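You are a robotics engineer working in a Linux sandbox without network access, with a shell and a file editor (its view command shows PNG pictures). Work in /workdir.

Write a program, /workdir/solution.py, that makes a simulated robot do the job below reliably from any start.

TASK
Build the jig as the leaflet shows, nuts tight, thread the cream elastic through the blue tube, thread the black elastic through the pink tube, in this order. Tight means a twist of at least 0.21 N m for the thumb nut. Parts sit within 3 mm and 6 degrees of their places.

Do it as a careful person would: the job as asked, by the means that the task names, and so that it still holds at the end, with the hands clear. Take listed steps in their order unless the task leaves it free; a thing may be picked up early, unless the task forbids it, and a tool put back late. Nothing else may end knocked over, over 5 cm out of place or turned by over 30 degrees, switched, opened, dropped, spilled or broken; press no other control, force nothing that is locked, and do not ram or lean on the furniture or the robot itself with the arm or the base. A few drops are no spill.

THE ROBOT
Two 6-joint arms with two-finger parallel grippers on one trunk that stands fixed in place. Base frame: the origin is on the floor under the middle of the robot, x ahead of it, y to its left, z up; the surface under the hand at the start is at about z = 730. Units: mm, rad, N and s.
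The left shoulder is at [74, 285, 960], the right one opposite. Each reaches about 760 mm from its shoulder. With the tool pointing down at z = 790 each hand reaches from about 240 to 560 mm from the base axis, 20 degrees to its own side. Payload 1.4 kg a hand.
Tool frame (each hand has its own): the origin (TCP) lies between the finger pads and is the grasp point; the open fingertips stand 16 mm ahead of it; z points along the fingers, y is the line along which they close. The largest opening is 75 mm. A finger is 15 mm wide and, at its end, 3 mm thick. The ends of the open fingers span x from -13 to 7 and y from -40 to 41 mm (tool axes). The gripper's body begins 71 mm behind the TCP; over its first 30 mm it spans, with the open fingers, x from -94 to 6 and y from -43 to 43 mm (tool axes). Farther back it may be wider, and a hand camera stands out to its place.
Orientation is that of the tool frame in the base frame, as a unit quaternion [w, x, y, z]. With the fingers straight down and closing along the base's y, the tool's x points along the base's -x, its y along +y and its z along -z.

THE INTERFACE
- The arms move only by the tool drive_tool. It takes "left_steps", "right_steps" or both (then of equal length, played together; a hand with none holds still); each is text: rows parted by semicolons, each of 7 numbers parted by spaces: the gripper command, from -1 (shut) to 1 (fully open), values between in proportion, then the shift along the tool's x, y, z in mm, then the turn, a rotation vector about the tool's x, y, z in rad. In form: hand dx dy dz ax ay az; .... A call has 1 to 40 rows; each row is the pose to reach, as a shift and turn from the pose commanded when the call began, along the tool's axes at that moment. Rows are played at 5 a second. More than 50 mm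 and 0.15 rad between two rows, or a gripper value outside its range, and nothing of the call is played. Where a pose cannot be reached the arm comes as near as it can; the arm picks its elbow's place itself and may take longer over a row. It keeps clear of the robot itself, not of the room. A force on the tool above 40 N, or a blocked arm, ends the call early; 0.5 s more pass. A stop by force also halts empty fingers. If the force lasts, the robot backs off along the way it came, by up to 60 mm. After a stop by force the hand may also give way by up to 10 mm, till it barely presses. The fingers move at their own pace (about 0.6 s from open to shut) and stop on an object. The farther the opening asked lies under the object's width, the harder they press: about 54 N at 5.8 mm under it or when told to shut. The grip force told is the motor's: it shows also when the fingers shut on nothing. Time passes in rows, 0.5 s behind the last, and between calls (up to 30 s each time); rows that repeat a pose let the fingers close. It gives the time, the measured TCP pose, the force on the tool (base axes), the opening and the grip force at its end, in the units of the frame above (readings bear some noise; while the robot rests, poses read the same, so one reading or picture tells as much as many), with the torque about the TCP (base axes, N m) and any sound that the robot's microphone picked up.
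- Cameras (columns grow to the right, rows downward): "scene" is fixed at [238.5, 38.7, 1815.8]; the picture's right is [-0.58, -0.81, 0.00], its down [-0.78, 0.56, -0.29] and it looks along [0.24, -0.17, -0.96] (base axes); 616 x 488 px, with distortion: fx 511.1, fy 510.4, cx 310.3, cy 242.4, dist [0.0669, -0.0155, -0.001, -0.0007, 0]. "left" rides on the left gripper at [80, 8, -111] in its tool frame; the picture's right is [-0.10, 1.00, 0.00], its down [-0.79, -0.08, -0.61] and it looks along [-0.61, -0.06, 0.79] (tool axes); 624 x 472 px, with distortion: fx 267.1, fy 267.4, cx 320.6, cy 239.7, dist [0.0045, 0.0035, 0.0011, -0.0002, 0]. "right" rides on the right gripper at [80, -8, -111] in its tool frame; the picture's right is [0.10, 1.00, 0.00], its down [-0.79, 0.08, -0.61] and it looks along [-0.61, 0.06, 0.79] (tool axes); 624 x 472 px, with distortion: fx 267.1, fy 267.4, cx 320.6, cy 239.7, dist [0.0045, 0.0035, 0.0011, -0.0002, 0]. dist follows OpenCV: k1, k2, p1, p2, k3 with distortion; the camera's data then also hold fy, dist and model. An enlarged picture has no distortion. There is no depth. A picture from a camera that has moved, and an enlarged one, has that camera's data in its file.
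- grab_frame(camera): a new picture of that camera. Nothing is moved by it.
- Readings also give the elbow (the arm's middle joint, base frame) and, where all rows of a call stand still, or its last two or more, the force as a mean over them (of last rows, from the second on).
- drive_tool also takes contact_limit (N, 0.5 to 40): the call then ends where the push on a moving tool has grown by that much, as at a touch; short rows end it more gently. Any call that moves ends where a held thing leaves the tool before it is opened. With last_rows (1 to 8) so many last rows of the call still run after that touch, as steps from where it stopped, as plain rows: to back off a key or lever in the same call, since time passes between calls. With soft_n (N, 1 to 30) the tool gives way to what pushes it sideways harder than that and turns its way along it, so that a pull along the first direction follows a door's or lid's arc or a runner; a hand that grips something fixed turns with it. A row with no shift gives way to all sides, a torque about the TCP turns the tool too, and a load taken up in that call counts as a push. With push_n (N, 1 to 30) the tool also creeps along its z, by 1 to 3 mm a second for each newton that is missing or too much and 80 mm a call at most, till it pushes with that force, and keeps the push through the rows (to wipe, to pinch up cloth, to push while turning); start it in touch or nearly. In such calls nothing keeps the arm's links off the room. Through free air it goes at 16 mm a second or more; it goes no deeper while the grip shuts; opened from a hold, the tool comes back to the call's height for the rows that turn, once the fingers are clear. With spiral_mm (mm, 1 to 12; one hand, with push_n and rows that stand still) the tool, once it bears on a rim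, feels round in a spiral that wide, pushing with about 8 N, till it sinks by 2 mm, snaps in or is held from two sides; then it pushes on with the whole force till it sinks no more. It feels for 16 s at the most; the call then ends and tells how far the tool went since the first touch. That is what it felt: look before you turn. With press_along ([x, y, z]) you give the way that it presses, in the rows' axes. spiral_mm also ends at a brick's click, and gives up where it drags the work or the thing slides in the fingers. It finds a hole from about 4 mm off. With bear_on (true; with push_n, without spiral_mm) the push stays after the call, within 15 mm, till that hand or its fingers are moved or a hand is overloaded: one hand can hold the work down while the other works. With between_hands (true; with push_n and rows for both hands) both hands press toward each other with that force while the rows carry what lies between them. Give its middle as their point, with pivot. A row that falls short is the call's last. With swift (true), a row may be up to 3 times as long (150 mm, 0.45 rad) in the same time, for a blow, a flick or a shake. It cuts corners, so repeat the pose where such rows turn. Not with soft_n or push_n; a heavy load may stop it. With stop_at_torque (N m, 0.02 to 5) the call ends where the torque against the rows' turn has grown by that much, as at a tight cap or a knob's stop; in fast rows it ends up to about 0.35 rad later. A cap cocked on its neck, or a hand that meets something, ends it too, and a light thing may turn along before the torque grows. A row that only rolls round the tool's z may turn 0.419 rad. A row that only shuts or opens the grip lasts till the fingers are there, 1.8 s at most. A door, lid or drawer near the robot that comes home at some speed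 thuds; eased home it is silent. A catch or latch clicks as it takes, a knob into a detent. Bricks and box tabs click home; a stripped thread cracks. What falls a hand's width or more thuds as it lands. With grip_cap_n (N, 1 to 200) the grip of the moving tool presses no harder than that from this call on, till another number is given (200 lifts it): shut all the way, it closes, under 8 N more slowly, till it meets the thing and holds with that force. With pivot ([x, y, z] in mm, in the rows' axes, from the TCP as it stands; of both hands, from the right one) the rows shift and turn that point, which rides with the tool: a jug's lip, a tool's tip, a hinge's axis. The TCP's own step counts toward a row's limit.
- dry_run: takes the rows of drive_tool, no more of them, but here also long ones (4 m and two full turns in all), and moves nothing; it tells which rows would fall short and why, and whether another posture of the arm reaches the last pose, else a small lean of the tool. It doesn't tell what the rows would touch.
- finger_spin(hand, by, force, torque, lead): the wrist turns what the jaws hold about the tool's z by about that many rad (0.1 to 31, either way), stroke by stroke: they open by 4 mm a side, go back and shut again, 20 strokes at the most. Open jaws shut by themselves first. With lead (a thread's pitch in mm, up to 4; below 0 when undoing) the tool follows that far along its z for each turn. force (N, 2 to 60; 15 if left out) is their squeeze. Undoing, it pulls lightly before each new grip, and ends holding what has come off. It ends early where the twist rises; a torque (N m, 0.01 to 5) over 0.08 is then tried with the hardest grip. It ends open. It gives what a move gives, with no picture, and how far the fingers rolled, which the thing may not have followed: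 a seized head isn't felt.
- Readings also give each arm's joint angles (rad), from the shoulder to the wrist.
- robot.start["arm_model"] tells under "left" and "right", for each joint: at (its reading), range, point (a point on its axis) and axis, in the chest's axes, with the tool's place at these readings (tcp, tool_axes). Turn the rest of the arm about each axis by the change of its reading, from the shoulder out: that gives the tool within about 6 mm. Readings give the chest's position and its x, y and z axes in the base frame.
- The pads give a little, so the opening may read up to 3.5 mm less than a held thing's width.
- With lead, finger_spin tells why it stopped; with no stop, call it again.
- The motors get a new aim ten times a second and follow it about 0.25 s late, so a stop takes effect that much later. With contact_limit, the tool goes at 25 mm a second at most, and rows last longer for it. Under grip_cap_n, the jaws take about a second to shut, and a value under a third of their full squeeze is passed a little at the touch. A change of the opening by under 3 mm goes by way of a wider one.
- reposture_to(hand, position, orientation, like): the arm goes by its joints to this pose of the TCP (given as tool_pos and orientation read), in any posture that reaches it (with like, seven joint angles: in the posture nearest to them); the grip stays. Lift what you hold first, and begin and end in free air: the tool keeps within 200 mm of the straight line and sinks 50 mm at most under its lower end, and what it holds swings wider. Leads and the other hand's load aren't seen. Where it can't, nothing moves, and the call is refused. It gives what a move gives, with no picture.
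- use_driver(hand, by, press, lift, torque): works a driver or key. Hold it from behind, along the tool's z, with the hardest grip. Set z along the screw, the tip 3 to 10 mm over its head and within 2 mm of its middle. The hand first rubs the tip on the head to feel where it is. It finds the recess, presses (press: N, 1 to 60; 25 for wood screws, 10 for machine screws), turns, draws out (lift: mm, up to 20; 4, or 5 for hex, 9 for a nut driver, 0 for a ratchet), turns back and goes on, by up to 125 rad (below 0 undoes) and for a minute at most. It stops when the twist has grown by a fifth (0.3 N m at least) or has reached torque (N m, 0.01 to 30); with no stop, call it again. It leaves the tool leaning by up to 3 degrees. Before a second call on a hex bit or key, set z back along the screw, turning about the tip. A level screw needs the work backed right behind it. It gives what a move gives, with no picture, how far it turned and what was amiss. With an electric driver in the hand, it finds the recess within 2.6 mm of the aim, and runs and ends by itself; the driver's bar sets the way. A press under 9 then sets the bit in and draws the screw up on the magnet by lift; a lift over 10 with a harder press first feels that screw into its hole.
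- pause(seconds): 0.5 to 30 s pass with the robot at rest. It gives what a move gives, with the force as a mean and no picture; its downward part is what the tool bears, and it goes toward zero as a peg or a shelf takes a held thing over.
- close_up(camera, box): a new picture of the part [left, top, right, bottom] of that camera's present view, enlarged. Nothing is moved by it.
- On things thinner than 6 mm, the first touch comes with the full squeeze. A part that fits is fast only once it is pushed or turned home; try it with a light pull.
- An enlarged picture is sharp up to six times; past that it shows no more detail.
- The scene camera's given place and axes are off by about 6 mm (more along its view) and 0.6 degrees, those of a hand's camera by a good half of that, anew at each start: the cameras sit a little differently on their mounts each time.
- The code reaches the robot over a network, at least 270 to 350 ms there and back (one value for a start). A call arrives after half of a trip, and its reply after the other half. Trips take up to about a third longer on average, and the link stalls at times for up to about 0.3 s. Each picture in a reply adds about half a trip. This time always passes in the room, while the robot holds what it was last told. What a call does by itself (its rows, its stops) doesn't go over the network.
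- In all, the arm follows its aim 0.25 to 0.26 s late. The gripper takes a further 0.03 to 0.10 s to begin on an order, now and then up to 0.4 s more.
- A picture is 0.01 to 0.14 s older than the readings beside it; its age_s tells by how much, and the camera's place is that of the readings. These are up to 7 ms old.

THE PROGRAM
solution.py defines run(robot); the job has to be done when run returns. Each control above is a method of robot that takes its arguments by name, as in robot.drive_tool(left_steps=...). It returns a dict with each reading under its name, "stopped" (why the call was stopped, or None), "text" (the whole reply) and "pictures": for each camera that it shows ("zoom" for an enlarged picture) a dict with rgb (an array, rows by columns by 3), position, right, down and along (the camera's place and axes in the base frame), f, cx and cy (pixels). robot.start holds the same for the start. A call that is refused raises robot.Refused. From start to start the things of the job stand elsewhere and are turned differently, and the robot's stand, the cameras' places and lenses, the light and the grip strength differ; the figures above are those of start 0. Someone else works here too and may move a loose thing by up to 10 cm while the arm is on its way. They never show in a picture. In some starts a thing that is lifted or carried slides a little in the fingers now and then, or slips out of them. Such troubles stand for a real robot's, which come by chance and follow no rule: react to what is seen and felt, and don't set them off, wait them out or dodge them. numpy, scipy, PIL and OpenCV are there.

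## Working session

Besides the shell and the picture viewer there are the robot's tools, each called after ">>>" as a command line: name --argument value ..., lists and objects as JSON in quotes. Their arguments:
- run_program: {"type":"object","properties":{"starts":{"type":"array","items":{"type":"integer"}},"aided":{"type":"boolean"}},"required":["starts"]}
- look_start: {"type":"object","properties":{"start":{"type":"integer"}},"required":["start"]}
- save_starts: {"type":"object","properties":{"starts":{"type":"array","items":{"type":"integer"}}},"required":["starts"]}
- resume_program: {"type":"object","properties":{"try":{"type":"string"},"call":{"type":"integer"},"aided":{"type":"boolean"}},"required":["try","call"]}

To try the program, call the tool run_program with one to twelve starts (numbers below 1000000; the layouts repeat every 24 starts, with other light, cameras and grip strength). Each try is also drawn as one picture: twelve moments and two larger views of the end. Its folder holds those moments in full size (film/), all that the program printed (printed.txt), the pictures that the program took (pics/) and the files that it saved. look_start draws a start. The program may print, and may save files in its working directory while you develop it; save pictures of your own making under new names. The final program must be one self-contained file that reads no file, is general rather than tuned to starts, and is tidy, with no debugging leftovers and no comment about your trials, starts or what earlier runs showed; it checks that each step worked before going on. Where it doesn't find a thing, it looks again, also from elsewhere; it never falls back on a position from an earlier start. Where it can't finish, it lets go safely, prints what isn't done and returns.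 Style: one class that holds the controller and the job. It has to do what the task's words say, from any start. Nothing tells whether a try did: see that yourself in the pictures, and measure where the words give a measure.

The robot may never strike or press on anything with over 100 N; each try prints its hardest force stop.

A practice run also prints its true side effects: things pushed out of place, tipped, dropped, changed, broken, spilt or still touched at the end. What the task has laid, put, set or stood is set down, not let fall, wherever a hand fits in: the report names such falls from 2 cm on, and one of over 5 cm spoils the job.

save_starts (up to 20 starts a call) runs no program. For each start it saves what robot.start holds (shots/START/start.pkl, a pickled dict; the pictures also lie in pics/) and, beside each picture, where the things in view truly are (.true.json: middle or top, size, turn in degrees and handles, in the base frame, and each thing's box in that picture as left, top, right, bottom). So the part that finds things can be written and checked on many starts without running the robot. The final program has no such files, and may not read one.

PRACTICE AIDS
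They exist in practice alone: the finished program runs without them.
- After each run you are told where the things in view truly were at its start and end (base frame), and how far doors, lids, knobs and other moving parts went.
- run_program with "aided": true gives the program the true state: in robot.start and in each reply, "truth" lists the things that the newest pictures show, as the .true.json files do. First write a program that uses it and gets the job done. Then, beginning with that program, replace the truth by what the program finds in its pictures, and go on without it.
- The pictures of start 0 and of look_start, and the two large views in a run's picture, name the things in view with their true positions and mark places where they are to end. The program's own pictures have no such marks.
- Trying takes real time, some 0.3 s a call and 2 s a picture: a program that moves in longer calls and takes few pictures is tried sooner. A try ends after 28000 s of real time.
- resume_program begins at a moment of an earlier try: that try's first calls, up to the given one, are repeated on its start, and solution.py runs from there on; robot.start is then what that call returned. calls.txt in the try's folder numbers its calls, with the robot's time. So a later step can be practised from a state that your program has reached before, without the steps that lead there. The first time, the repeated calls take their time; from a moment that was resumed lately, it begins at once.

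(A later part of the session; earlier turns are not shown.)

```bash
cd /workdir/dev; cat detect.py calib.py consts.py arm.py plan.py
```

```text
# ---------------------------------------------------------------- finding things

TIP = np.array([6.8, 1.5, 13.5])


def find_fingertips(view, opening):
    """The point midway between the open fingertips in the camera's frame, or None."""
    light = view.log.mean(2)
    to_camera = inv(view.mount)
    rays = []
    for s in (-1, 1):
        tip = TIP * [1, s, 1] + [0, s * opening / 2, 0]
        at, beside = view.pixels(apply(to_camera, [tip, tip + [0, 1, 0]]))
        scale = np.linalg.norm(beside - at)
        across = (beside - at) / scale
        v, u = np.mgrid[:view.size[1], :view.size[0]]
        x, y = ((u - at[0]) * d[0] / scale + (v - at[1]) * d[1] / scale for d in (across, across[::-1] * [1, -1]))
        near = (np.abs(x) < 16) & (np.abs(y) < 14)
        low, high = np.percentile(light[near], [5, 75])
        dark = near & (light < np.log(0.5 * np.exp(low) + 0.5 * np.exp(high)))
        count, label = cv2.connectedComponents(dark.astype(np.uint8))
        root = label[dark & (y < -12)]
        if high - low < 0.5 or not len(root):
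            return None
        finger = label == np.bincount(root).argmax()
        top = np.sort(y[finger])[-3:].mean()
        cap, neck = finger & (y > top - 1.2), finger & (np.abs(y - top + 4) < 0.5)
        if not neck.any() or not 4 < np.ptp(x[neck]) < 9 or np.ptp(x[cap]) > 5.5:
            return None
        uv = at + scale * (x[cap].mean() * across + top * across[::-1] * [1, -1])
        rays.append(np.r_[(uv - view.centre) / view.f, 1.0])
    gap = to_camera[:3, 1] * (opening + 2 * TIP[1])
    depth = np.linalg.lstsq(np.column_stack([-rays[0], rays[1]]), gap, rcond=None)[0]
    return (depth[0] * rays[0] + depth[1] * rays[1]) / 2


LYING = ry(np.pi / 2)
LOOKS = {"blue": "blue", "pink": "pink", "nut": "yellow", "pipe": "pipe", "bar": "bar", "red": "red",
         "yellow": "yellow"}
REST = {"blue": [(np.eye(3), 24), (LYING, 22)], "pink": [(np.eye(3), 24), (LYING, 22)],
        "pipe": [(np.eye(3), 44), (LYING, 12.5)], "nut": [(np.eye(3), 8), (rx(np.pi), 8)],
        "bar": [(np.eye(3), 6), (rx(np.pi / 2), 8)]}
ON_TABLE = [8, 8, 0.7, 0.01, 0.01, 0.01]


def blobs(view, colour, least):
    """Masks of the patches of a colour that cover at least so many square mm."""
    mask = ((view.colour(colour) > 0.5) & (view.own == 0)).astype(np.uint8)
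    mask = cv2.morphologyEx(mask, cv2.MORPH_CLOSE, np.ones((3, 3), np.uint8))
    count, label, stats, middle = cv2.connectedComponentsWithStats(mask)
    for i in range(1, count):
        spot = view.on_level(middle[i], TABLE + 10)
        depth = apply(inv(view.cam), spot)[2]
        if 120 < spot[0] < 830 and abs(spot[1]) < 850 and stats[i, 4] * (depth / view.f) ** 2 > least:
            yield label == i, middle[i]


def long_axis(points):
    """Azimuth along which the points spread most."""
    v = np.linalg.eigh(np.cov(points[:, :2].T))[1][:, 1]
    return np.arctan2(v[1], v[0])


def colour_match(view, kind, T, others=()):
    """How much more of the part's colour lies inside its outline than around it; the table's share there."""
    shape, free = SHAPES[kind], view.own == 0
    behind = np.zeros_like(free)
    for other, place in others:
        if other is SHAPES["base"]:
            behind |= view.silhouette(other, place, 2)
        elif np.linalg.norm(place[:3, 3] - T[:3, 3]) < 150:
            free = free & ~view.silhouette(other, place, 2)
    core = free & view.silhouette(shape, T, -1)
    rim = free & view.silhouette(shape, T, 9) & ~view.silhouette(shape, T, 4)
    if core.sum() < 10 or rim.sum() < 10:
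        return np.nan, 0.0
    colour = view.colour(LOOKS[kind])
    return colour[core].mean() - colour[rim].mean(), np.maximum(view.colour("table"), behind)[rim].mean()


def spread_for(kind, T, place=8.0, height=0.7, turn=0.15, tilt=0.01):
    """Prior spread, in the part's own axes, of a part that rests on something level."""
    upright = np.abs(T[2, :3]) > 0.7
    spin = np.where(upright, turn, tilt)
    if kind not in ("bar", "red", "yellow"):
        spin[2] = 1e-3
    return np.r_[np.where(upright, height, place), spin]


def find_loose(view, kind, others=()):
    """Fits, best first, of what may be a part of this kind resting on the table."""
    shape, found = SHAPES[kind], []
    for mask, middle in blobs(view, LOOKS[kind], 150):
        axis = long_axis(view.on_level(np.argwhere(mask)[:, ::-1], TABLE + 10))
        tries = []
        for R, height in REST[kind]:
            turns = (0, 0.8, 1.6, 2.4) if R is LYING and kind != "pipe" else (0,)
            for turn in turns:
                T = pose(rz(axis + turn) @ R, view.on_level(middle, TABLE + height))
                drawn = view.silhouette(shape, T) & (view.own == 0)
                if (drawn & mask).sum() > 0.3 * (drawn | mask).sum():
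                    tries.append((best_shift(view, shape, T, 14, others, level=True)[1], R[2, 2] > 0.9))
        for T, usual in tries:
            fit = refine([view], shape, T, spread_for(kind, T), 4, others)
            colour, ground = colour_match(view, kind, fit.T, others)
            if fit.score > 0.35 and colour > 0.25 and ground > 0.6 and fit.cover > 0.45:
                fit.score = (fit.score + colour) / 2 - 0.1 * (not usual)
                found.append(fit)
    return sorted(found, key=lambda f: -f.score)


def spot_base(view, others=()):
    """Fit of the base with no guess of its place, or None."""
    shape, tries = SHAPES["base"], []
    for mask, middle in blobs(view, "wood", 3000):
        for turn in np.arange(0, np.pi, np.pi / 18):
            T = pose(rz(turn), view.on_level(middle, TABLE + 30) - 30 * UP)
            drawn = view.silhouette(shape, T) & (view.own == 0)
            if (drawn & mask).sum() > 0.3 * (drawn | mask).sum():
                tries.append(best_shift(view, shape, T, 35, others))
    best = Fit(None)
    for _, T in sorted(tries, key=lambda t: -t[0])[:4]:
        best = max(best, find_base(view, T, 1.0, others), key=lambda f: f.score)
        if best.score > 0.7:
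            break
    return best if best.score > 0.55 and best.cover > 0.6 else None


def front_evidence(view, T, others=()):
    """Above zero where the white FRONT label is on the -y side of the base posed so, below where on +y."""
    total = 0.0
    for s in (-1, 1):
        face = np.array([(x, s * 80.2, z) for x in np.linspace(-58, 58, 59) for z in (13, 15, 17)])
        points, eye = apply(T, face), view.cam[:3, 3]
        uv = view.project(points)
        seen = view.open_at(uv)
        for other, place in others:
            seen &= ~other.hides(apply(inv(place), points), apply(inv(place), eye), -2)
        middle, ends = seen & (np.abs(face[:, 0]) < 29), seen & (np.abs(face[:, 0]) > 38)
        if s * unit(eye - points.mean(0)) @ T[:3, 1] > 0.3 and middle.sum() > 40 and ends.sum() > 20:
            warmth = view.at(view.log[..., 0] - view.log[..., 2], uv)
            total += -s * np.clip((np.median(warmth[ends]) - np.median(warmth[middle])) / 0.15 - 1, -1, 1)
    return total


# ---------------------------------------------------------------- self-calibration

class Calibration:
    """Kalman filter over each arm's joint offsets, sag and camera mount, and the jig base's place.

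    The base stands level on the table, so every sight of it tells how the camera truly lies.
    """

    FIRST = {"right": 0, "left": 15}
    SPREAD = np.r_[np.radians([1.2, 1.2, 1.2, 3.0, 2.0, 4.0]), np.radians([0.5, 0.5, 0.3]),
                   [3.5] * 3, np.radians([0.35] * 3)]
    PLAY = np.radians([0.15, 0.15, 0.15, 0.25, 0.25, 0.3])

    def __init__(self, mounts):
        self.given = mounts
        self.x = np.zeros(33)
        self.P = np.diag(np.r_[self.SPREAD, self.SPREAD, 1e3, 1e3, 3.0] ** 2)

    def offsets(self, hand, q, x=None):
        x = (self.x if x is None else x)[self.FIRST[hand]:]
        hand_arm = np.cos(q[1] + q[2] + q[3] - np.pi / 2) * np.sin(q[4])
        fore_arm = 0.7 * np.cos(q[1] + q[2] - np.pi / 2 - FORE_BEND) + 0.3 * hand_arm
        return x[:6] + np.r_[0, x[6:9] * [0.9 * np.sin(q[1]) + 0.6 * fore_arm, fore_arm, hand_arm], 0, 0]

    def tool(self, hand, q, x=None):
        """The true tool pose at these joint readings."""
        return forward(hand, q + self.offsets(hand, q, x))

    def readings(self, hand, T):
        """The joint readings at which the tool truly has this pose, or None."""
        q = inverse(hand, T)
        return None if q is None else q - self.offsets(hand, q - self.offsets(hand, q))

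    def mount(self, hand, x=None):
        x = (self.x if x is None else x)[self.FIRST[hand]:]
        return pose(rot(x[12:15]) @ self.given[hand][:3, :3], self.given[hand][:3, 3] + x[9:12])

    def camera(self, hand, q, x=None):
        return self.tool(hand, q, x) @ self.mount(hand, x)

    def base(self, x=None):
        x = self.x if x is None else x
        return pose(rz(x[32]), [x[30], x[31], TABLE])

    def set_base(self, T, spread=30.0):
        self.x[30:] = T[0, 3], T[1, 3], np.arctan2(T[1, 0], T[0, 0])
        self.P[30:, :], self.P[:, 30:] = 0, 0
        self.P[30:, 30:] = np.diag([spread, spread, spread / 100]) ** 2

    def update(self, hand, misfit, noise, gate):
        """Take in one observation, unless it lies more than gate standard deviations off."""
        x, first = self.x.copy(), self.FIRST[hand]
        for _ in range(3):
            r, J = misfit(x), np.zeros((len(noise), 33))
            for i in [*range(first, first + 15), 30, 31, 32]:
                J[:, i] = (misfit(x + 1e-4 * np.eye(33)[i]) - r) / 1e-4
            spin = J[:, first:first + 6] * self.PLAY
            S = J @ self.P @ J.T + noise + spin @ spin.T
            surprise = r + J @ (self.x - x)
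            K = self.P @ J.T @ np.linalg.inv(S)
            x = self.x - K @ surprise
        distance = np.sqrt(surprise @ np.linalg.solve(S, surprise))
        if distance < gate:
            self.x, self.P = x, self.P - K @ S @ K.T
        return distance

    def see_base(self, view, fit):
        seen = inv(view.cam) @ fit.T
        noise = np.linalg.inv(fit.information / 4 + 1e-4 * np.eye(6))
        noise += np.diag([0.3] * 3 + [0.001] * 3) ** 2
        return self.update(
            view.hand, lambda x: untwist(inv(seen) @ inv(self.camera(view.hand, view.joints, x)) @ self.base(x)),
            noise, 7.0)

    def see_point(self, hand, in_camera, in_tool, spread):
        return self.update(hand, lambda x: apply(self.mount(hand, x), in_camera) - in_tool,
                           np.eye(3) * spread ** 2, 5.0)


KIT = {"blue": 1, "pink": 1, "pipe": 2, "bar": 2, "nut": 2}
NAMES = {"blue": "blue tube", "pink": "pink tube", "pipe": "guide pipe", "bar": "clamp bar", "nut": "thumb nut",
         "red": "cream elastic's bodkin", "yellow": "black elastic's bodkin"}
GRIPPED = {"blue": 44, "pink": 44, "pipe": 25, "bar": 12, "nut": 16, "red": 4, "yellow": 4}
SCAN = {"right": [(0.45, 270, 990, 0.03), (0.45, 400, 1000, -0.3), (-0.2, 400, 1000, -0.3), (-0.45, 280, 990, 0.03)],
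        "left": [(0.0, 280, 990, 0.0), (-0.3, 400, 990, -0.35), (-0.65, 300, 990, 0.0)]}
CALIBRATION = {"right": [(180, -45, 0, 320), (100, -10, -0.45, 300), (100, 25, -0.35, 300), (180, -22, 0, 300),
                         (260, -10, 0.45, 300), (260, 25, 0.35, 300)],
               "left": [(180, -40, 0, 330), (130, -25, -0.5, 320), (230, -25, 0.5, 320), (180, -15, 0, 300)]}
TUBE_LEAN = 0.22
TIGHT = 0.33  # N m as read, which holds up to 0.1 N m of the wrist's own friction
SEAT_SEARCH = {"blue": ([1.5, 1.5, 2, 0.03, 0.03, 1e-3], (0,)), "pink": ([1.5, 1.5, 2, 0.03, 0.03, 1e-3], (0,)),
               "pipe": ([0.8, 0.8, 2, 0.01, 0.01, 1e-3], (0, 3, -3, -6, -9, -12, -15)),
               "bar": ([0.8, 0.8, 1.5, 0.02, 0.02, 0.1], (0, -3, -7, -12, -18)),
               "nut": ([0.3, 0.3, 1.2, 0.005, 0.005, 1e-3], (0, 2.5, 5, 7.5))}


# ---------------------------------------------------------------- the controller and the job

BAND = np.array([[-6, -24, -13, -11, -8, -10], [5, 13, 13, 11, 8, 10]]) / 1e3
JUMP = np.array([2.5, 4.0, 3.5, 2.5, 2.5, 2.5]) / 1e3
BACK_OFF = np.array([25, -55, -40, 50, 45, 50]) / 1e3
SHOULDER, ROLL = 1, 5
OTHER = {"right": "left", "left": "right"}
GRID = np.stack(np.meshgrid(np.arange(120, 860, 5.0), np.arange(-800, 400, 5.0), [TABLE], indexing="ij"), -1)[:, :, 0]


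class Trouble(Exception):
    """A step didn't work out."""


class Part:
    """A loose part: its kind, its pose as last seen, and its place in the jig once it sits there."""

    def __init__(self, kind, T):
        self.kind, self.shape, self.T, self.seat = kind, SHAPES[kind], T, None

    @property
    def upright(self):
        return abs(self.T[2, 2]) > 0.7

    def points(self, T=None):
        return apply(self.T if T is None else T, self.shape.cloud)


def moved(T, shift):
    return pose(T[:3, :3], T[:3, 3] + shift)


def between(A, B, t):
    return pose(A[:3, :3] @ rot(t * rotvec(A[:3, :3].T @ B[:3, :3])), A[:3, 3] + t * (B[:3, 3] - A[:3, 3]))


def gap(A, B):
    """Distance and angle between two poses."""
    cos = (np.trace(A[:3, :3].T @ B[:3, :3]) - 1) / 2
    return np.linalg.norm(A[:3, 3] - B[:3, 3]), np.arccos(np.clip(cos, -1, 1))


def straight(A, B, step=20.0):
    """Poses on the way from A (left out) to B."""
    far, turn = gap(A, B)
    n = int(max(far / step, turn / 0.12)) + 1
    return [between(A, B, (i + 1) / n) for i in range(n)]


def azimuth(v):
    return np.arctan2(v[1], v[0])


def bearing(hand, point):
    """Azimuth and level distance of a point from the hand's shoulder."""
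    v = (point - shoulder(hand))[:2]
    return azimuth(v), np.linalg.norm(v)


def post(hand, outward, reach, height, tilt=0.0):
    """A pose in the arm's own plane, the camera toward the robot; outward is away from the other arm."""
    a = -SIDE[hand] * outward
    return pose(hand_frame(a + np.pi, tilt), shoulder(hand) * [1, 1, 0] + reach * heading(a) + height * UP)


def look_pose(hand, target, side, tilt, distance, lean=0.0):
    """A pose from which the camera sees the target well clear of the fingers."""
    R = hand_frame(side, tilt) @ rx(lean)
    return pose(R, target - R @ ([80, -8 * SIDE[hand], -111] + distance * unit([-0.225, 0.02 * SIDE[hand], 1.087])))


def level(T, like):
    """T with no more tilt than like has."""
    return pose(rz(rotvec(T[:3, :3] @ like[:3, :3].T)[2]) @ like[:3, :3], T[:3, 3])


def facing(T, G, kind):
    """The same pose of a symmetric part, told so that its y is the closing line and its length leads to the camera."""
    R = G[:3, :3].T @ T[:3, :3]
    if kind in ("bar", "red", "yellow"):
        turns = [np.eye(3), rx(np.pi), ry(np.pi), rz(np.pi)][:4 if kind == "bar" else 2]
        return T @ pose(max(turns, key=lambda C: np.trace((R @ C)[:2, :2])))
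    flip = rx(np.pi) if kind != "nut" and R[0, 2] < 0 else np.eye(3)
    return T @ pose(flip @ rz(np.arctan2(-(R @ flip)[1, 0], (R @ flip)[1, 1])))


def squared(grip, kind):
    """The pose in the hand that the flat pads force on a part: centred, its long axis across the closing line."""
    long = 0 if kind in ("bar", "red", "yellow") else 2
    axis = grip[:3, long]
    flat = unit(axis * [1, 0, 1])
    turn = rot(np.cross(axis, flat) / np.sinc(np.arccos(np.clip(axis @ flat, -1, 1)) / np.pi))
    pad = np.array([0, 0, 10.0])
    return pose(turn @ grip[:3, :3], (pad + turn @ (grip[:3, 3] - pad)) * [1, 0, 1])


FOOTPRINT = np.array([(x, y, 0) for x in np.linspace(-65, 65, 9) for y in np.linspace(-80, 80, 11)])


def in_the_way(cloud, way):
    """Whether the base, at any of these poses, comes near the points."""
    return any((np.abs(apply(inv(B), cloud)[:, :2]) < [65 + 24, 80 + 24]).all(1).any() for B in way)


def drag_path(A, B):
    """The base's poses from A to B; it turns mostly toward the end."""
    n = len(straight(A, B, 15))
    return [pose(between(A, B, t ** 1.5)[:3, :3], between(A, B, t)[:3, 3]) for t in np.arange(1, n + 1) / n]


def exit_side(B):
    """Azimuth, in the base's own axes, of the pipes' end that is toward the right arm."""
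    return 0.0 if B[1, 0] < 0 else np.pi


def robot_side(B):
    """Azimuth, in the base's own axes, of its long side's direction that is toward the robot."""
    return np.pi / 2 * np.sign(B[:2, 1] @ (shoulder("right") - B[:3, 3])[:2])


def lane_seat(y, side=0.0, lean=0.0):
    """A tube's or pipe's pose in the base, its axis toward side, rolled away from the studs by lean."""
    return pose(rx(-np.sign(y) * lean) @ hand_frame(side, np.pi / 2), [0, y, AXIS_Z])


def tube_poses(y, side):
    """The hand's usual poses, in the base's axes, when it lays a tube."""
    T = lane_seat(y, side, TUBE_LEAN) @ pose(ry(np.radians(-55)), [10, 0, 0])
    return [T, moved(T, 55 * UP)]


def pipe_poses(y):
    """The hand's usual poses, in the base's axes, when it slides a pipe in."""
    return [pose(hand_frame(0, tilt), [x, y, z]) for x, z, tilt in
            ((-120, 80, 0.44), (-118, 66, 0.44), (-88, 66, 0.44), (-57, 66, 0.44), (-85, 100, 0), (-50, 54, 0))]
```

```bash
cd /workdir/dev; cat job.py calib_job.py
```

```text
class Job:
    def __init__(self, robot):
        self.robot, self.reply = robot, robot.start
        self.lens = {h: {k: robot.start["pictures"][h][k] for k in ("f", "cx", "cy")} for h in SIDE}
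        self.cal = Calibration({h: inv(self.reading(h)) @ camera_pose(robot.start["pictures"][h]) for h in SIDE})
        self.aim = {h: self.joints(h) for h in SIDE}
        self.lag = {h: np.zeros(6) for h in SIDE}
        self.opening = {h: 75.0 for h in SIDE}
        self.tint = {h: None for h in SIDE}
        self.held = {h: None for h in SIDE}
        self.in_hand = {h: None for h in SIDE}
        self.parts, self.base_known, self.rounds, self.site = [], False, 0, None
        self.room = np.full(GRID.shape[:2], 1e3)
        self.fixtures = np.zeros((0, 3))

    # ------------------------------------------------------------ readings

    def reading(self, hand):
        w, x, y, z = self.reply[hand + "_orientation"]
        return pose(Rotation.from_quat([x, y, z, w]).as_matrix(), self.reply[hand + "_tool_pos"])

    def joints(self, hand):
        q = inverse(hand, self.reading(hand))
        return np.delete(self.reply[hand + "_joint angles"], 2) if q is None else q

    def tool(self, hand):
        return self.cal.tool(hand, self.joints(hand))

    def width(self, hand):
        return self.reply[hand + "_width"]

    # ------------------------------------------------------------ moving

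    def play(self, hand, aims, hold=2, step=46.0, **options):
        """Send the motors through these joint aims. False where the rows were cut short."""
        poses, last = [], self.aim[hand]
        for aim in aims:
            far, turn = gap(forward(hand, last), forward(hand, aim))
            n = int(max(far / step, turn / 0.135)) + 1
            poses += [last + (aim - last) * (i + 1) / n for i in range(n)]
            last = aim
        poses += [last] * hold
        for first in range(0, len(poses), 40):
            back, chunk = inv(forward(hand, self.aim[hand])), poses[first:first + 40]
            rows = [[self.opening[hand] / 37.5 - 1, *untwist(back @ forward(hand, q))] for q in chunk]
            text = ";".join(" ".join("%.4f" % v for v in row) for row in rows)
            self.reply = self.robot.drive_tool(**{hand + "_steps": text}, **options)
            self.aim[hand] = chunk[-1]
            if self.reply["stopped"] or "out of reach" in self.reply["text"]:
                self.resync(hand)
                self.check_hold(hand)
                return False
        return True

    def resync(self, hand):
        self.aim[hand], self.lag[hand] = self.joints(hand), np.zeros(6)

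    def follow(self, hand, poses, touching=False, **options):
        """Pass through true tool poses, each joint's aim leading by what its friction holds back."""
        q, lag, aims = self.joints(hand), self.lag[hand], []
        for T in poses:
            goal = self.cal.readings(hand, T)
            if goal is None:
                raise Trouble("a pose is out of reach")
            lag, q = np.clip(lag + 20 * (goal - q), *BAND), goal
            aims.append(goal + lag)
        self.lag[hand] = lag
        done = self.play(hand, aims, **options)
        if done and not touching:
            self.aim[hand] = self.aim[hand] + 0.5 * np.clip(self.joints(hand) - q, -0.02, 0.02)
        return done

    def line(self, hand, T, step=30.0, **options):
        return self.follow(hand, straight(self.tool(hand), T, step), **options)

    def settle(self, hand, T, within=1.0, point=(0, 0, 10), weights=np.eye(3), tries=4, lever=60.0):
        """Trim the pose. Joints stick and jump, so only those are moved that gain more than they scatter."""

        def miss(q):
            now = self.cal.tool(hand, q)
            return np.r_[weights @ (apply(T, point) - apply(now, point)), lever * rotvec(T[:3, :3] @ now[:3, :3].T)]

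        for _ in range(tries):
            q, lag = self.joints(hand), self.lag[hand]
            error = miss(q)
            J = np.column_stack([(error - miss(q + 1e-4 * e)) / 1e-4 for e in np.eye(6)])
            least, choice = max(error @ error - within ** 2, 0), None
            for bits in range(1, 64):
                used = np.array([bits >> i & 1 for i in range(6)], bool)
                change = np.zeros(6)
                change[used] = np.linalg.lstsq(J[:, used], error, rcond=None)[0]
                scatter = JUMP * used * np.where(change * lag > 0, 1.0, 1.3)
                left = np.sum((error - J @ change) ** 2) + np.sum((J * scatter) ** 2) * 0.6
                if left < least:
                    least, choice = left, change
            if choice is None:
                break
            self.lag[hand] = np.where(choice == 0, lag, np.where(choice > 0, BAND[1], BAND[0]))
            self.play(hand, [self.aim[hand] + choice + 0.85 * (self.lag[hand] - lag)], hold=2)
        return np.linalg.norm(miss(self.joints(hand))[:3])

    def land(self, hand, aim):
        """Come down on this aim with every joint from a set side, as then friction stops them alike each time."""
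        self.play(hand, [aim + BACK_OFF, aim + BACK_OFF, aim])
        self.lag[hand] = np.where(BACK_OFF > 0, *BAND)

    def swing(self, hand, joint, point):
        """The way (mm per rad) that a point of the tool takes when this joint alone turns."""
        turned = self.cal.tool(hand, self.joints(hand) + 1e-3 * np.eye(6)[joint])
        return (apply(turned, point) - apply(self.tool(hand), point)) * 1e3

    def nudge(self, hand, joint, change, rows=2):
        """Turn one joint alone: with the others at rest, the tool's way is known."""
        start, lag = self.aim[hand], 0.4 * self.lag[hand]
        lag[joint] = BAND[int(change > 0), joint]
        change, self.lag[hand] = change * np.eye(6)[joint] + lag - self.lag[hand], lag
        return self.play(hand, [start + change * (i + 1) / rows for i in range(rows)], hold=3)

    def nod(self, hand, depth):
        self.nudge(hand, SHOULDER, -depth / self.swing(hand, SHOULDER, (0, 0, 10))[2])

    def fingers(self, hand, opening, **options):
        self.opening[hand] = float(np.clip(opening, 0, 75))
        self.play(hand, [], hold=2, **options)
        return self.width(hand)

    # ------------------------------------------------------------ finding a way

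    def things(self, *skip):
        """Shape and pose of all that is known to lie about."""
        found = [(p.shape, p.T) for p in self.parts if p not in skip and p not in self.held.values()]
        return found + ([(SHAPES["base"], self.cal.base())] if self.base_known and "base" not in skip else [])

    def obstacles(self, hand, *skip):
        other = self.tool(OTHER[hand])
        points = [apply(T, shape.cloud) for shape, T in self.things(*skip)]
        return np.vstack(points + [self.fixtures, apply(other, HAND.cloud[::6]), apply(other, hand_corners(75))])

    def clearance(self, hand, T, points, opening=None, floor=TABLE):
        """Least distance of the hand at T, and of what it holds, from the points, the floor and the trunk."""
        opening = self.width(hand) if opening is None else opening
        corners = apply(T, hand_corners(opening))
        room = min(corners[:, 2].min() - floor, np.maximum(corners[:, 0] - 115, corners[:, 2] - 1000).min(), 40.0)
        local = apply(inv(T), points[np.abs(points - T[:3, 3]).max(1) < 260])
        near = local[(np.abs(local - [0, 0, -90]) < [145, 105, 150]).all(1)]
        if len(near):
            room = min(room, hand_distance(near, opening).min())
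        if self.held[hand]:
            shape, grip = self.held[hand].shape, self.in_hand[hand]
            near = apply(inv(grip), local[np.abs(local - grip[:3, 3]).max(1) < shape.radius + 40])
            room = min(room, apply(T @ grip, shape.corners)[:, 2].min() - floor, shape.distance(near).min(initial=40))
        return room

    def slack(self, hand, T):
        q = self.cal.readings(hand, T)
        return -1.0 if q is None else min(slack(hand, T), slack(hand, forward(hand, q)))

    def raised(self, hand, T, level):
        """T lifted till the hand and its load are above that level, and drawn in as far as reach demands."""
        low = apply(T, hand_corners(self.width(hand)))[:, 2].min()
        if self.held[hand]:
            low = min(low, apply(T @ self.in_hand[hand], self.held[hand].shape.corners)[:, 2].min())
        inward = -heading(bearing(hand, T[:3, 3])[0])
        for pull in (0, 20, 45, 80, 120, -30, -60):
            up = moved(T, max(level - low, 0) * UP + pull * inward)
            if self.slack(hand, up) > 0.03:
                return up
        return T

    def sweep(self, hand, A, B):
        """Poses from A to B with all joints turning evenly."""
        a, b = inverse(hand, A), inverse(hand, B)
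        if a is None or b is None:
            return straight(A, B)
        fine = [forward(hand, a + (b - a) * t) for t in np.linspace(0, 1, 9)]
        far, turn = np.max([gap(x, y) for x, y in zip(fine, fine[1:])], 0) * 8
        n = int(max(far / 38, turn / 0.12)) + 1
        return [forward(hand, a + (b - a) * (i + 1) / n) for i in range(n)]

    def route(self, hand, goal):
        """The lowest way to the goal that keeps clear of everything known."""
        start, points = self.tool(hand), self.obstacles(hand)
        ends = [(T, self.clearance(hand, T, points)) for T in (start, goal)]
        best, best_room = None, -np.inf
        for level in (0, 765, 800, 850, 885, 920, None):
            stops = [self.raised(hand, T, 885 if level is None else level) for T in (start, goal)]
            if level is None:
                stops.insert(1, post(hand, -SIDE[hand] * bearing(hand, start[:3, 3] / 2 + goal[:3, 3] / 2)[0], 320, 980))
            path = straight(start, stops[0], 30)
            for A, B in zip(stops, stops[1:]):
                path += self.sweep(hand, A, B)
            path += straight(stops[-1], goal, 30)
            room = np.inf
            for A, B in zip([start] + path, path):
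                for T in (between(A, B, 0.5), B):
                    wanted = min([18] + [spare - 1 + 0.12 * gap(T, end)[0] for end, spare in ends])
                    room = min(room, self.clearance(hand, T, points) - wanted, 1e3 * self.slack(hand, T) + 40)
                if room <= best_room:
                    break
            if room > best_room:
                best, best_room = path, room
            if room >= 0:
                break
        if best_room < -12:
            raise Trouble("no clear way for the " + hand + " arm")
        return [B for A, B in zip([start] + best, best) if max(gap(A, B)) > 1e-3] or [goal]

    def travel(self, hand, goal, **options):
        for _ in range(2):
            if self.follow(hand, self.route(hand, goal), **options):
                return
            self.line(hand, self.raised(hand, self.tool(hand), 860))
        raise Trouble("the " + hand + " arm was stopped on its way")

    def park(self, hand):
        self.travel(hand, post(hand, 0.45, 260, 990), hold=0)

    # ------------------------------------------------------------ looking

    def look(self, hand, points=None, margin=20.0):
        """A picture of the hand's camera, enlarged on the points with that much (mm) around them."""
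        lens, size = self.lens[hand], np.array([624.0, 472.0])
        lo, hi = np.zeros(2), size
        if points is not None:
            near = apply(inv(self.cal.camera(hand, self.joints(hand))), np.reshape(points, (-1, 3)))
            depth = np.maximum(near[:, 2:], 40)
            uv, pad = lens["f"] * near[:, :2] / depth + [lens["cx"], lens["cy"]], lens["f"] * margin / depth
            lo, hi = np.clip((uv - pad).min(0), 0, size), np.clip((uv + pad).max(0), 0, size)
            half = size * np.clip(((hi - lo) / size).max(), 1 / 6, 1) / 2
            middle = np.clip((lo + hi) / 2, half, size - half)
            lo, hi = middle - half, middle + half
        picture = self.robot.close_up(camera=hand, box=[int(round(v)) for v in (*lo, *hi)])["pictures"]["zoom"]
        q = inverse(hand, camera_pose(picture) @ inv(self.cal.given[hand]))
        q = self.joints(hand) if q is None else q
        view = View(picture, hand, q, self.width(hand), self.cal.mount(hand), self.cal.camera(hand, q), self.tint[hand])
        if self.tint[hand] is None:
            self.tint[hand] = view.table
        return view

    def repose(self, view):
        view.cam, view.mount = self.cal.camera(view.hand, view.joints), self.cal.mount(view.hand)

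    def viewpoint(self, hand, target, distance, toward=None, steep=0.95):
        """Go where the camera sees the target from about that elevation, and from the azimuth toward."""
        q, points, choices = self.joints(hand), self.obstacles(hand), []
        for side in bearing(hand, target)[0] + np.pi + np.linspace(-1.8, 1.8, 13):
            for tilt in np.radians([-55, -40, -25, -10, 5, 20, 35]):
                for lean in (0, -0.4, 0.4):
                    T = look_pose(hand, target, side, tilt, distance, lean)
                    goal = inverse(hand, T)
                    if goal is not None:
                        eye = unit(apply(T, [80, 0, -111]) - target)
                        cost = 0.25 * np.abs(goal - q).max() + 2 * abs(np.arcsin(eye[2]) - steep) + 0.3 * abs(lean)
                        if toward is not None:
                            cost += 1.5 * abs(wrap(azimuth(eye) - toward)) * np.cos(steep)
                        choices.append((cost, T))
        for _, T in sorted(choices, key=lambda c: c[0]):
            if self.slack(hand, T) > 0.06 and self.clearance(hand, T, points) > 20:
                return self.travel(hand, T)
        raise Trouble("no place to look from")

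    def base_in(self, view, doubt=0.0):
        """Take in a sight of the base. Gives its pose as this view has it, or None."""
        fit = find_base(view, self.cal.base(), doubt, self.things("base") + self.loads())
        if fit.score < 0.5 or fit.count < 40:
            return None
        seen = inv(view.cam) @ fit.T
        if self.cal.see_base(view, fit) > 5:
            self.cal.set_base(fit.T, 10.0)
            self.cal.see_base(view, fit)
        self.repose(view)
        for part in self.parts:
            if part.seat is not None:
                part.T = self.cal.base() @ part.seat
        return view.cam @ seen

    def loads(self):
        return [(self.held[h].shape, self.tool(h) @ self.in_hand[h]) for h in SIDE if self.held[h]]

    def check_hold(self, hand):
        """Raise where the fingers have lost their part."""
        part = self.held[hand]
        if part and self.width(hand) < 0.5 * GRIPPED[part.kind]:
            part.T = self.tool(hand) @ self.in_hand[hand]
            part.T[2, 3] = TABLE + 20
            self.held[hand] = None
            raise Trouble("the " + NAMES[part.kind] + " slipped out of the fingers")

    # ------------------------------------------------------------ getting to know the table

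    def scan(self, hand, aside=0.0, farther=0.0):
        """Pictures of the whole of the table that this arm works on."""
        self.opening[hand], views = 0.0, []
        for outward, reach, height, tilt in SCAN[hand]:
            self.travel(hand, post(hand, outward + aside, reach + farther, height, tilt))
            views.append(self.look(hand))
        return views

    def calibrate(self, hand):
        """See the base from many sides. Gives the evidence that its label is where the front is taken to be."""
        self.opening[hand], front, seen = 0.0, 0.0, 0
        for side, tilt, lean, distance in CALIBRATION[hand]:
            target = self.cal.base()[:3, 3] + 35 * UP
            side = bearing(hand, target)[0] + SIDE[hand] * np.radians(side)
            for T in (look_pose(hand, target, side, np.radians(tilt + less), distance + more, SIDE[hand] * lean * k)
                      for less, more, k in ((0, 0, 1), (0, 40, 1.3), (-10, 40, 1.3), (0, 70, 1.7))):
                if self.slack(hand, T) > 0.04 and self.clearance(hand, T, self.obstacles(hand)) > 25:
                    self.travel(hand, T)
                    view = self.look(hand, apply(self.cal.base(), SHAPES["base"].corners), 35 if seen < 3 else 15)
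                    base = self.base_in(view, 1.0 if seen < 3 else 0.4)
                    if base is not None:
                        front, seen = front + front_evidence(view, base, self.things("base")), seen + 1
                    break
        if seen < 3:
            raise Trouble("the base wasn't seen often enough")
        return front

    def find_tips(self, hand):
        """Measure where the fingertips lie in the camera's picture, with bare table behind them."""
        self.opening[hand], found, choices = 75.0, 0, []
        tips = np.array([(x, y, 15.0) for x in (-8, 20) for y in (-52, -38, -24, 24, 38, 52)])
        for outward in np.arange(-0.9, 0.9, 0.12):
            for reach, height, tilt in ((300, 900, 0), (380, 900, 0), (300, 900, 0.3), (380, 900, 0.3), (300, 960, 0.2)):
                T = post(hand, outward, reach, height, tilt)
                eye, ahead = apply(T, [80, 0, -111]), apply(T, tips)
                behind = [eye + (ahead - eye) * (z - eye[2]) / (ahead[:, 2:] - eye[2]) for z in (TABLE, TABLE + 45)]
                room = min(self.room_at(np.vstack(behind)).min(), self.spare(np.vstack(behind)).min(), 25)
                choices.append((0.02 * gap(T, self.tool(hand))[0] - room, T))
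        for _, T in sorted(choices, key=lambda c: c[0])[:5]:
            if self.slack(hand, T) > 0.04 and self.clearance(hand, T, self.obstacles(hand), 75) > 20:
                self.travel(hand, T, hold=4)
                view = self.look(hand, apply(self.tool(hand), tips), 8)
                point = find_fingertips(view, self.width(hand))
                if point is not None and self.cal.see_point(hand, point, TIP * [1, 0, 1], 0.5) < 5:
                    return

    def take_stock(self, views):
        """List the loose parts that the views show, and map where the table is bare."""
        for view in views:
            self.repose(view)
        self.parts = [p for p in self.parts if p.seat is not None or p in self.held.values()]
        fixed = self.things()
        for kind, count in KIT.items():
            ranked = []
            if sum(p.kind == kind for p in self.parts) < count:
                for fit in (fit for view in views for fit in find_loose(view, kind, fixed)):
                    shares = [colour_match(view, kind, fit.T, fixed)[0] for view in views]
                    ranked.append((fit.score + np.nanmean(shares) + 0.2 * fit.cover, fit.T))
            for merit, T in sorted(ranked, key=lambda r: -r[0]):
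                apart = all(shape.distance(apply(inv(at), T[:3, 3:].T))[0] > 4 for shape, at in self.things())
                if merit > 0.9 and apart and len(self.of_kind(kind)) < count and self.stranger(kind, T, 34):
                    self.parts.append(Part(kind, T))
        self.map_table(views)

    def of_kind(self, kind):
        return [p for p in self.parts if p.kind == kind]

    def stranger(self, kind, T, apart, *skip):
        """Whether no listed part of that kind lies so near to T."""
        return all(gap(p.T, T)[0] > apart for p in self.of_kind(kind) if p not in skip)

    def map_table(self, views):
        bare, hidden, other = (np.zeros(GRID.shape[:2], bool) for _ in range(3))
        for view in views:
            known = np.zeros(view.own.shape, bool)
            for shape, T in self.things():
                known |= view.silhouette(shape, T, 10)
            uv = view.project(GRID)
            inside = view.open_at(uv) & (apply(inv(view.cam), GRID)[..., 2] > 50)
            green = view.at(view.colour("table"), uv) > 0.3
            bare |= inside & green
            hidden |= inside & view.at(known, uv)
            other |= inside & ~green & ~view.at(known, uv)
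        free = cv2.medianBlur((bare | hidden & ~other).astype(np.uint8), 3)
        self.room = 5 * cv2.distanceTransform(free, cv2.DIST_L2, 5)
        shut = cv2.erode((other & ~bare).astype(np.uint8), np.ones((13, 5), np.uint8), anchor=(2, 0)) > 0
        shut &= GRID[..., 0] > 620
        foot = np.array([GRID[column.argmax(), j] for j, column in enumerate(shut.T) if column.any()]).reshape(-1, 3)
        self.fixtures = np.vstack([foot + [0.25 * z + 10, 0, z] for z in range(0, 270, 12)])

    def room_at(self, points):
        """How far the points lie, on the table, from its edge and from all that is no known part."""
        ij = np.rint((np.asarray(points)[..., :2] - GRID[0, 0, :2]) / 5).astype(int)
        ij = np.clip(ij, 0, np.array(self.room.shape) - 1)
        return self.room[ij[..., 0], ij[..., 1]]

    def spare(self, points, *skip):
        """How far the points lie, seen from above, from the known things."""
        cloud = np.vstack([apply(T, shape.cloud[::5]) for shape, T in self.things(*skip)] + [np.zeros((1, 3))])
        return cKDTree(cloud[:, :2]).query(np.asarray(points)[..., :2])[0]

    def locate_base(self, views):
        """Find the base afresh, keeping its front where that is known."""
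        for view in sorted(views, key=lambda v: -v.colour("wood")[40:300, 150:474].sum()):
            self.repose(view)
            fit = spot_base(view)
            if fit is not None:
                T = fit.T
                if self.base_known and T[:3, 0] @ self.cal.base()[:3, 0] < 0:
                    T = T @ pose(rz(np.pi))
                self.cal.set_base(T)
                self.base_known = True
                self.base_in(view)
                return
        raise Trouble("the base wasn't found")

    def survey(self):
        self.park("left")
        views = self.scan("right")
        self.locate_base(views)
        self.take_stock(views)
        front = self.calibrate("right")
        if front < 0:
            self.cal.x[32] += np.pi
        self.take_stock(views)
        self.find_tips("right")
        if len(self.parts) < sum(KIT.values()):
            self.recount()

    def recount(self):
        """Look the table over again, from other places than before."""
        self.rounds += 1
        views = self.scan("right", 0.13 * (-1) ** self.rounds, 25.0 * (self.rounds % 3 - 1))
        self.locate_base(views)
        self.take_stock(views)
```

```bash
cd /workdir/dev; cat pick.py
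```

```text
    # ------------------------------------------------------------ taking and setting down

    def grasps(self, part, T, to_fit):
        """Ways to take the part at T, as tool pose, opening and cost: to fit it, or just to move it."""
        kind, middle, found = part.kind, T[:3, 3], []
        upright = abs(T[2, 2]) > 0.7
        around = np.arange(24) * np.pi / 12

        def add(side, tilt, touch, opening, cost=0.0, pad=(0, 0, 10)):
            R = hand_frame(side, np.radians(tilt))
            G = pose(R, touch - R @ pad)
            found.append((moved(G, max(TABLE + 2.5 - apply(G, hand_corners(opening))[:, 2].min(), 0) * UP), opening, cost))

        if kind == "bar":
            axis = azimuth(T[:3, 0])
            for side in (axis, axis + np.pi):
                if to_fit:
                    add(side, 0, middle, 42)
                    continue
                for tilt in (0, -20, -40, -55):
                    for skew in (0, -0.4, 0.4, -0.8, 0.8):
                        for along in (0, 30):
                            add(side + skew, tilt, middle + along * heading(side), 42 + 41 * abs(skew),
                                8 * abs(skew) + along / 15)
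        elif kind == "nut":
            for side in around:
                for tilt in (0,) if to_fit else (0, -20, -40, -50):
                    add(side, tilt, middle, 54)
        elif not upright:
            for side in azimuth(T[:3, 2]) + np.array([0, np.pi]):
                for tilt in (0, -15) if to_fit else (0, -20, -40):
                    if kind == "pipe" and to_fit:
                        add(side, -tilt, middle - 28 * heading(side) - 4 * UP, 48, pad=(7, 0, 16))
                    else:
                        add(side, tilt, middle - 5 * UP, 48 if kind == "pipe" else 68, pad=(0, 0, 14))
                        for skew in () if to_fit else (-0.4, 0.4):
                            add(side + skew, tilt, middle - 5 * UP, 75, 4, pad=(0, 0, 14))
        else:
            for side in around:
                if not to_fit:
                    for tilt in (0, -20, -40, -55):
                        add(side, tilt, middle + (26 if kind == "pipe" else 6) * UP, 55 if kind == "pipe" else 72)
                elif kind == "pipe":
                    for tilt in (-65, -72, -58):
                        add(side, tilt, middle + 28 * UP - 4 * heading(side), 55, abs(tilt + 65) / 5, (7, 0, 16))
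                else:
                    add(side, -55, middle + 10 * heading(side), 72, pad=(0, 0, 0))
        return found

    def best_grasp(self, hand, grasps, points, rise=55.0):
        """The grasp with the most room and reach: its room, tool pose and opening, or None."""
        q, ranked, best = self.joints(hand), [], (-np.inf, None)
        for G, opening, cost in grasps:
            reach = min(self.slack(hand, G), self.slack(hand, moved(G, rise * UP)) + 0.02)
            if reach > 0.07:
                ranked.append((25 * min(reach, 0.3) - cost - np.abs(inverse(hand, G) - q).max(), G, opening))
        for merit, G, opening in sorted(ranked, key=lambda r: -r[0]):
            if merit + 14 < best[0]:
                break
            room = min(self.clearance(hand, moved(G, z * UP), points, opening, TABLE - 20) for z in (0, rise / 2, rise))
            merit += min(room, 14) - 30 * (room < 4)
            if merit > best[0]:
                best = merit, (room, G, opening)
        return best[1]

    def sight(self, hand, part, low=False):
        """Look at the part where it is expected and correct its pose. False where it isn't there."""
        view, others = self.look(hand, apply(part.T, part.shape.corners), 28), self.things(part)
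        spread = spread_for(part.kind, part.T, 2.5, 2.0) if low else spread_for(part.kind, part.T, 6.0, 1.0)
        T = best_shift(view, part.shape, part.T, 14, others, level=not low)[1]
        fits = [refine([view], part.shape, start, spread, 4, others) for start in (part.T, T)]
        fit = max(fits, key=lambda f: f.score)
        fit = refine([view], part.shape, fit.T, spread, 2, others)
        if fit.score > 0.5 and colour_match(view, part.kind, fit.T, others)[0] > 0.2:
            part.T = level(fit.T, part.T)
            return True
        return False

    def search(self, hand, part):
        """Find a part that isn't where it was: first nearby, then all over the table."""
        for distance, steep in ((300, 1.1), (380, 0.9)):
            self.viewpoint(hand, np.r_[part.T[:2, 3], TABLE + 10], distance, steep=steep)
            fits = find_loose(self.look(hand), part.kind, self.things(part))
            fits = [f for f in fits if f.score > 0.55 and self.stranger(part.kind, f.T, 30, part)]
            if fits and gap(fits[0].T, part.T)[0] < 220:
                part.T = fits[0].T
                return
        self.recount()
        raise Trouble("the " + NAMES[part.kind] + " wasn't where it had been")

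    def pick(self, hand, part, to_fit):
        """Take the part up. False where no grasp serves."""
        seen = False
        for _ in range(5):
            choice = self.best_grasp(hand, self.grasps(part, part.T, to_fit), self.obstacles(hand, part))
            if choice is None or choice[0] < 4:
                return False
            _, G, self.opening[hand] = choice
            before, low = part.T, G[2, 2] > -0.85
            if low and not seen:
                self.viewpoint(hand, part.T[:3, 3], 210, azimuth(apply(G, [80, 0, -111]) - G[:3, 3]), 0.85)
                seen = self.sight(hand, part)
                if not seen:
                    self.search(hand, part)
                continue
            self.travel(hand, moved(G, (40 if low else 55) * UP), hold=3)
            if not self.sight(hand, part, low):
                seen = False
                self.search(hand, part)
                continue
            G = part.T @ inv(before) @ G
            if gap(before, part.T)[0] > 12 or gap(before, part.T)[1] > 0.2 or self.slack(hand, G) < 0.03:
                continue
            if self.close_on(hand, part, G):
                return True
            seen = False
        raise Trouble("the " + NAMES[part.kind] + " couldn't be taken up")

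    def close_on(self, hand, part, G):
        self.follow(hand, [moved(G, z * UP) for z in (36, 22, 10, 0)], hold=3)
        if gap(self.tool(hand), G)[0] < 7:
            self.settle(hand, G)
            part.T = facing(part.T, G, part.kind)
            grip, opening = inv(self.tool(hand)) @ part.T, self.opening[hand]
            if 0.75 < self.fingers(hand, 0) / GRIPPED[part.kind] < 1.9:
                self.held[hand], self.in_hand[hand] = part, squared(grip, part.kind)
                self.line(hand, moved(G, 30 * UP))
                self.check_hold(hand)
                return True
            self.fingers(hand, opening)
        self.line(hand, moved(G, 55 * UP))
        return False

    def let_go(self, hand, opening, back):
        """Open the fingers and draw the hand back by that shift."""
        part, T = self.held[hand], self.tool(hand)
        self.fingers(hand, opening)
        if part:
            part.T, self.held[hand] = T @ self.in_hand[hand], None
        self.line(hand, moved(T, back), hold=0)

    def free_spot(self, hand, part, rest):
        """A pose on the table for the held part, resting as in rest, handy and out of the base's way."""
        cells = GRID[::3, ::3].reshape(-1, 3)
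        reach = np.linalg.norm(cells[:, :2] - shoulder(hand)[:2], axis=1)
        cells = cells[(reach > 250) & (reach < 430) & (self.room_at(cells) > 40) & (cells[:, 1] < 0)]
        site, points = self.cal.base() if self.site is None else self.site, self.obstacles(hand, part)
        way = np.array([B[:2, 3] for B in straight(self.cal.base(), site)])
        local = np.abs(apply(inv(site), cells))
        merit = np.minimum(self.spare(cells, part), 110) + 0.5 * np.minimum(self.room_at(cells), 80)
        merit -= 0.08 * np.linalg.norm(cells - rest[:3, 3], axis=1)
        merit -= 2 * np.maximum(165 - cKDTree(way).query(cells[:, :2])[0], 0)
        merit -= 40 * (part.kind in ("pipe", "blue", "pink")) * (local[:, :2] < [260, 120]).all(1)
        facing = azimuth((rest @ inv(self.in_hand[hand]))[:3, 0])
        for cell in cells[np.argsort(-merit)[:60:2]]:
            for turn in (0, 0.5, -0.5, 1.0, -1.0, 1.5, -1.5):
                spin = rz(bearing(hand, cell)[0] + np.pi + turn - facing)
                T = pose(spin @ rest[:3, :3], [*cell[:2], rest[2, 3]])
                G, cloud = T @ inv(self.in_hand[hand]), part.points(T)[::5]
                if (min(self.slack(hand, moved(G, z * UP)) for z in (0, 50)) > 0.08
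                        and self.spare(cloud, part).min() > 25 and self.room_at(cloud).min() > 15
                        and not in_the_way(cloud, straight(self.cal.base(), site))
                        and self.clearance(hand, G, points, 75, TABLE - 20) > 10):
                    return T
        raise Trouble("no free place for the " + NAMES[part.kind])

    def put_down(self, hand):
        """Set the held part down on a free place, the way up that it was taken."""
        part = self.held[hand]
        rest = self.free_spot(hand, part, part.T)
        G = rest @ inv(self.in_hand[hand])
        self.travel(hand, moved(G, 30 * UP))
        self.check_hold(hand)
        self.follow(hand, [moved(G, z * UP) for z in (16, 6, 1, -2.5)], touching=True, hold=3)
        self.let_go(hand, min(self.width(hand) + 24, 75), 60 * UP)
        part.T = pose(rest[:3, :3], [*part.T[:2, 3], rest[2, 3]])

    def shift(self, part):
        """Move a part to a free place; where it is hemmed in, its nearest neighbour instead."""
        near = sorted((p for p in self.parts if p.seat is None), key=lambda p: gap(p.T, part.T)[0])
        for p in near[:3]:
            if self.pick("right", p, False):
                return self.put_down("right")
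        raise Trouble("the " + NAMES[part.kind] + " can't be reached")

    def take(self, kind):
        """Take up a loose part of that kind so that it can be fitted."""
        for _ in range(4):
            loose = [p for p in self.of_kind(kind) if p.seat is None]
            if not loose:
                self.recount()
                continue
            loose.sort(key=lambda p: bearing("right", p.T[:3, 3])[1])
            for part in loose:
                if self.pick("right", part, True):
                    return part
            self.shift(loose[0])
        raise Trouble("no " + NAMES[kind] + " could be taken up")

    def make_room(self, poses, opening):
        """Move the loose parts away that the right hand would meet in these poses."""
        for part in [p for p in self.parts if p.seat is None]:
            if min(self.clearance("right", T, part.points(), opening) for T in poses) < 10:
                self.shift(part)

    # ------------------------------------------------------------ moving the base within reach

    def reach_at(self, B):
        """Least joint slack over the poses that the job needs with the base at B."""
        d = heading(exit_side(B))
        least = min(self.slack("right", B @ T) for y in (-LANE_Y, LANE_Y) for T in pipe_poses(y))
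        for s in (-1, 1):
            if least > 0:
                lane = s * LANE_Y * np.array([0, 1, 0])
                least = min(
                    least, max(min(self.slack("right", B @ T) for T in tube_poses(s * LANE_Y, a)) for a in (0, np.pi)),
                    *(self.slack("right", B @ pose(hand_frame(robot_side(B) + a), [s * STUD_X, 0, 135])) for a in (-1, 0, 1)),
                    *(self.slack("left", B @ pose(hand_frame(azimuth(-d), -0.6), lane - x * d + 75 * UP)) for x in (50, 190)),
                    *(self.slack("right", B @ pose(hand_frame(azimuth(-d), -0.1), lane + x * d + 62 * UP)) for x in (62, 270)))
        return least

    def on_table(self, B, margin):
        """Whether the base at B, and the strip where the bodkins come out, lie on bare table."""
        strip = [x * heading(exit_side(B)) + [0, y, 0] for x in (100, 200, 300) for y in (-LANE_Y, LANE_Y)]
        return self.room_at(apply(B, np.vstack([FOOTPRINT, strip]))).min() >= margin

    def choose_site(self):
        """Where the base is to stand, and the parts that are in its way there."""
        now, loose = self.cal.base(), [(p, p.points()[::7]) for p in self.parts if p.seat is None]
        sites = [pose(rz(yaw), [x, y, TABLE]) for x in range(340, 470, 15) for y in range(-260, -100, 15)
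                 for turn in np.radians(np.arange(88, 135, 8)) for yaw in (turn, turn - np.pi)]
        best, tight = (np.inf, None, []), min(self.room_at(apply(now, FOOTPRINT)).min(), 10)
        for effort, B in sorted(((0.1 * gap(now, B)[0] + 25 * gap(now, B)[1], B) for B in sites), key=lambda s: s[0]):
            if effort > best[0]:
                break
            if not self.on_table(B, 15) or sum(in_the_way(c, [B]) for _, c in loose) * 50 + effort > best[0]:
                continue
            way, reach = drag_path(now, B), self.reach_at(B)
            if reach > 0.15 and all(self.room_at(apply(T, FOOTPRINT)).min() >= tight for T in way):
                blocking = [p for p, cloud in loose if in_the_way(cloud, way)]
                cost = effort + 50 * len(blocking) + 200 * max(0.3 - reach, 0)
                cost += sum(25 for p, c in loose if p.kind == "pipe" and p not in blocking
                            and (np.abs(apply(inv(B), p.T[:3, 3])[:2]) < [200, 110]).all())
                best = min(best, (cost, B, blocking), key=lambda b: b[0])
        if best[1] is None:
            raise Trouble("no place for the base within reach")
        return best[1:]

    def look_at_base(self, hand="right", doubt=0.4, toward=None, near=290):
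        """Measure the base again; where it isn't found, look for it all over the table."""
        for distance, margin in ((near, 5 + 25 * doubt), (380, 120)):
            self.viewpoint(hand, self.cal.base()[:3, 3] + 35 * UP, distance, toward)
            view = self.look(hand, apply(self.cal.base(), SHAPES["base"].corners), margin)
            base = self.base_in(view, doubt)
            if base is not None:
                return view, base
            doubt = 1.0
        self.locate_base(self.scan("right"))
        raise Trouble("the base wasn't where it had been")

    def drag(self, site):
        """Slide the base toward the site, by a rail or, where that is out of reach, by a stud."""
        hand, now = "right", self.cal.base()
        points, best = self.obstacles(hand, "base"), (0.0, None)
        holds = [(side, 46.5, 38.0) for side in (-np.pi / 2, np.pi / 2)]
        holds += [(side, 61.0, 30.0) for side in np.arange(12) * np.pi / 6]
        for side, depth, opening in holds:
            way = drag_path(now, site if depth < 50 else pose(now[:3, :3], now[:3, 3] * 0.4 + site[:3, 3] * 0.6))
            for x in (-STUD_X, STUD_X):
                for tilt in (-25, -10, -40):
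                    R = hand_frame(side, np.radians(tilt))
                    grip = pose(R, [x, 0, 0] - R @ [0, 0, 10] * [1, 1, 0])
                    grip[2, 3] = depth - apply(grip, hand_corners(opening))[:, 2].min()
                    if min(self.slack(hand, moved(now @ grip, z * UP)) for z in (0, 65)) < 0.07:
                        continue
                    n, least = 0, 0.3
                    for B in way:
                        least_here = self.slack(hand, moved(B @ grip, 20 * UP))
                        if least_here < 0.07 or self.clearance(hand, B @ grip, points, opening) < 6:
                            break
                        n, least = n + 1, min(least, least_here)
                    merit = n / len(way) * (1.0 if depth < 50 else 0.35) + 0.2 * least * (n > 0)
                    if merit > best[0]:
                        best = merit, (grip, opening, way[:n])
        if best[1] is None:
            raise Trouble("the base can't be reached")
        grip, self.opening[hand], way = best[1]
        self.travel(hand, moved(now @ grip, 65 * UP), hold=3)
        base = self.base_in(self.look(hand, apply(now, SHAPES["base"].corners)), 0.3)
        if base is None or gap(base, now)[0] > 15:
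            return
        G = base @ grip
        self.follow(hand, [moved(G, z * UP) for z in (48, 30, 14, 0)], hold=3)
        if gap(self.tool(hand), G)[0] < 7 and self.fingers(hand, 0) > 4:
            grip = inv(base) @ self.tool(hand)
            self.follow(hand, [moved(B @ grip, 20 * UP) for B in [base] + way], touching=True, step=18, hold=3)
            got = level(self.tool(hand) @ inv(grip), base)
            beyond = moved(between(got, way[-1], 1.9) @ grip, 20 * UP)
            if self.slack(hand, beyond) > 0.03:
                self.follow(hand, [beyond], touching=True, step=12, hold=3)
            self.line(hand, self.tool(hand), touching=True)
            self.cal.set_base(level(self.tool(hand) @ inv(grip), base))
        self.let_go(hand, best[1][1], 70 * UP)

    def set_base_right(self):
        """Bring the base to where both arms can work on it."""
        for _ in range(8):
            now = self.cal.base()
            if self.reach_at(now) > 0.1 and self.on_table(now, 5):
                self.site = None
                return
            self.site, blocking = self.choose_site()
            if blocking:
                self.shift(blocking[0])
            else:
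                self.drag(self.site)
                self.look_at_base(doubt=1.0)
        raise Trouble("the base couldn't be brought within reach")
```

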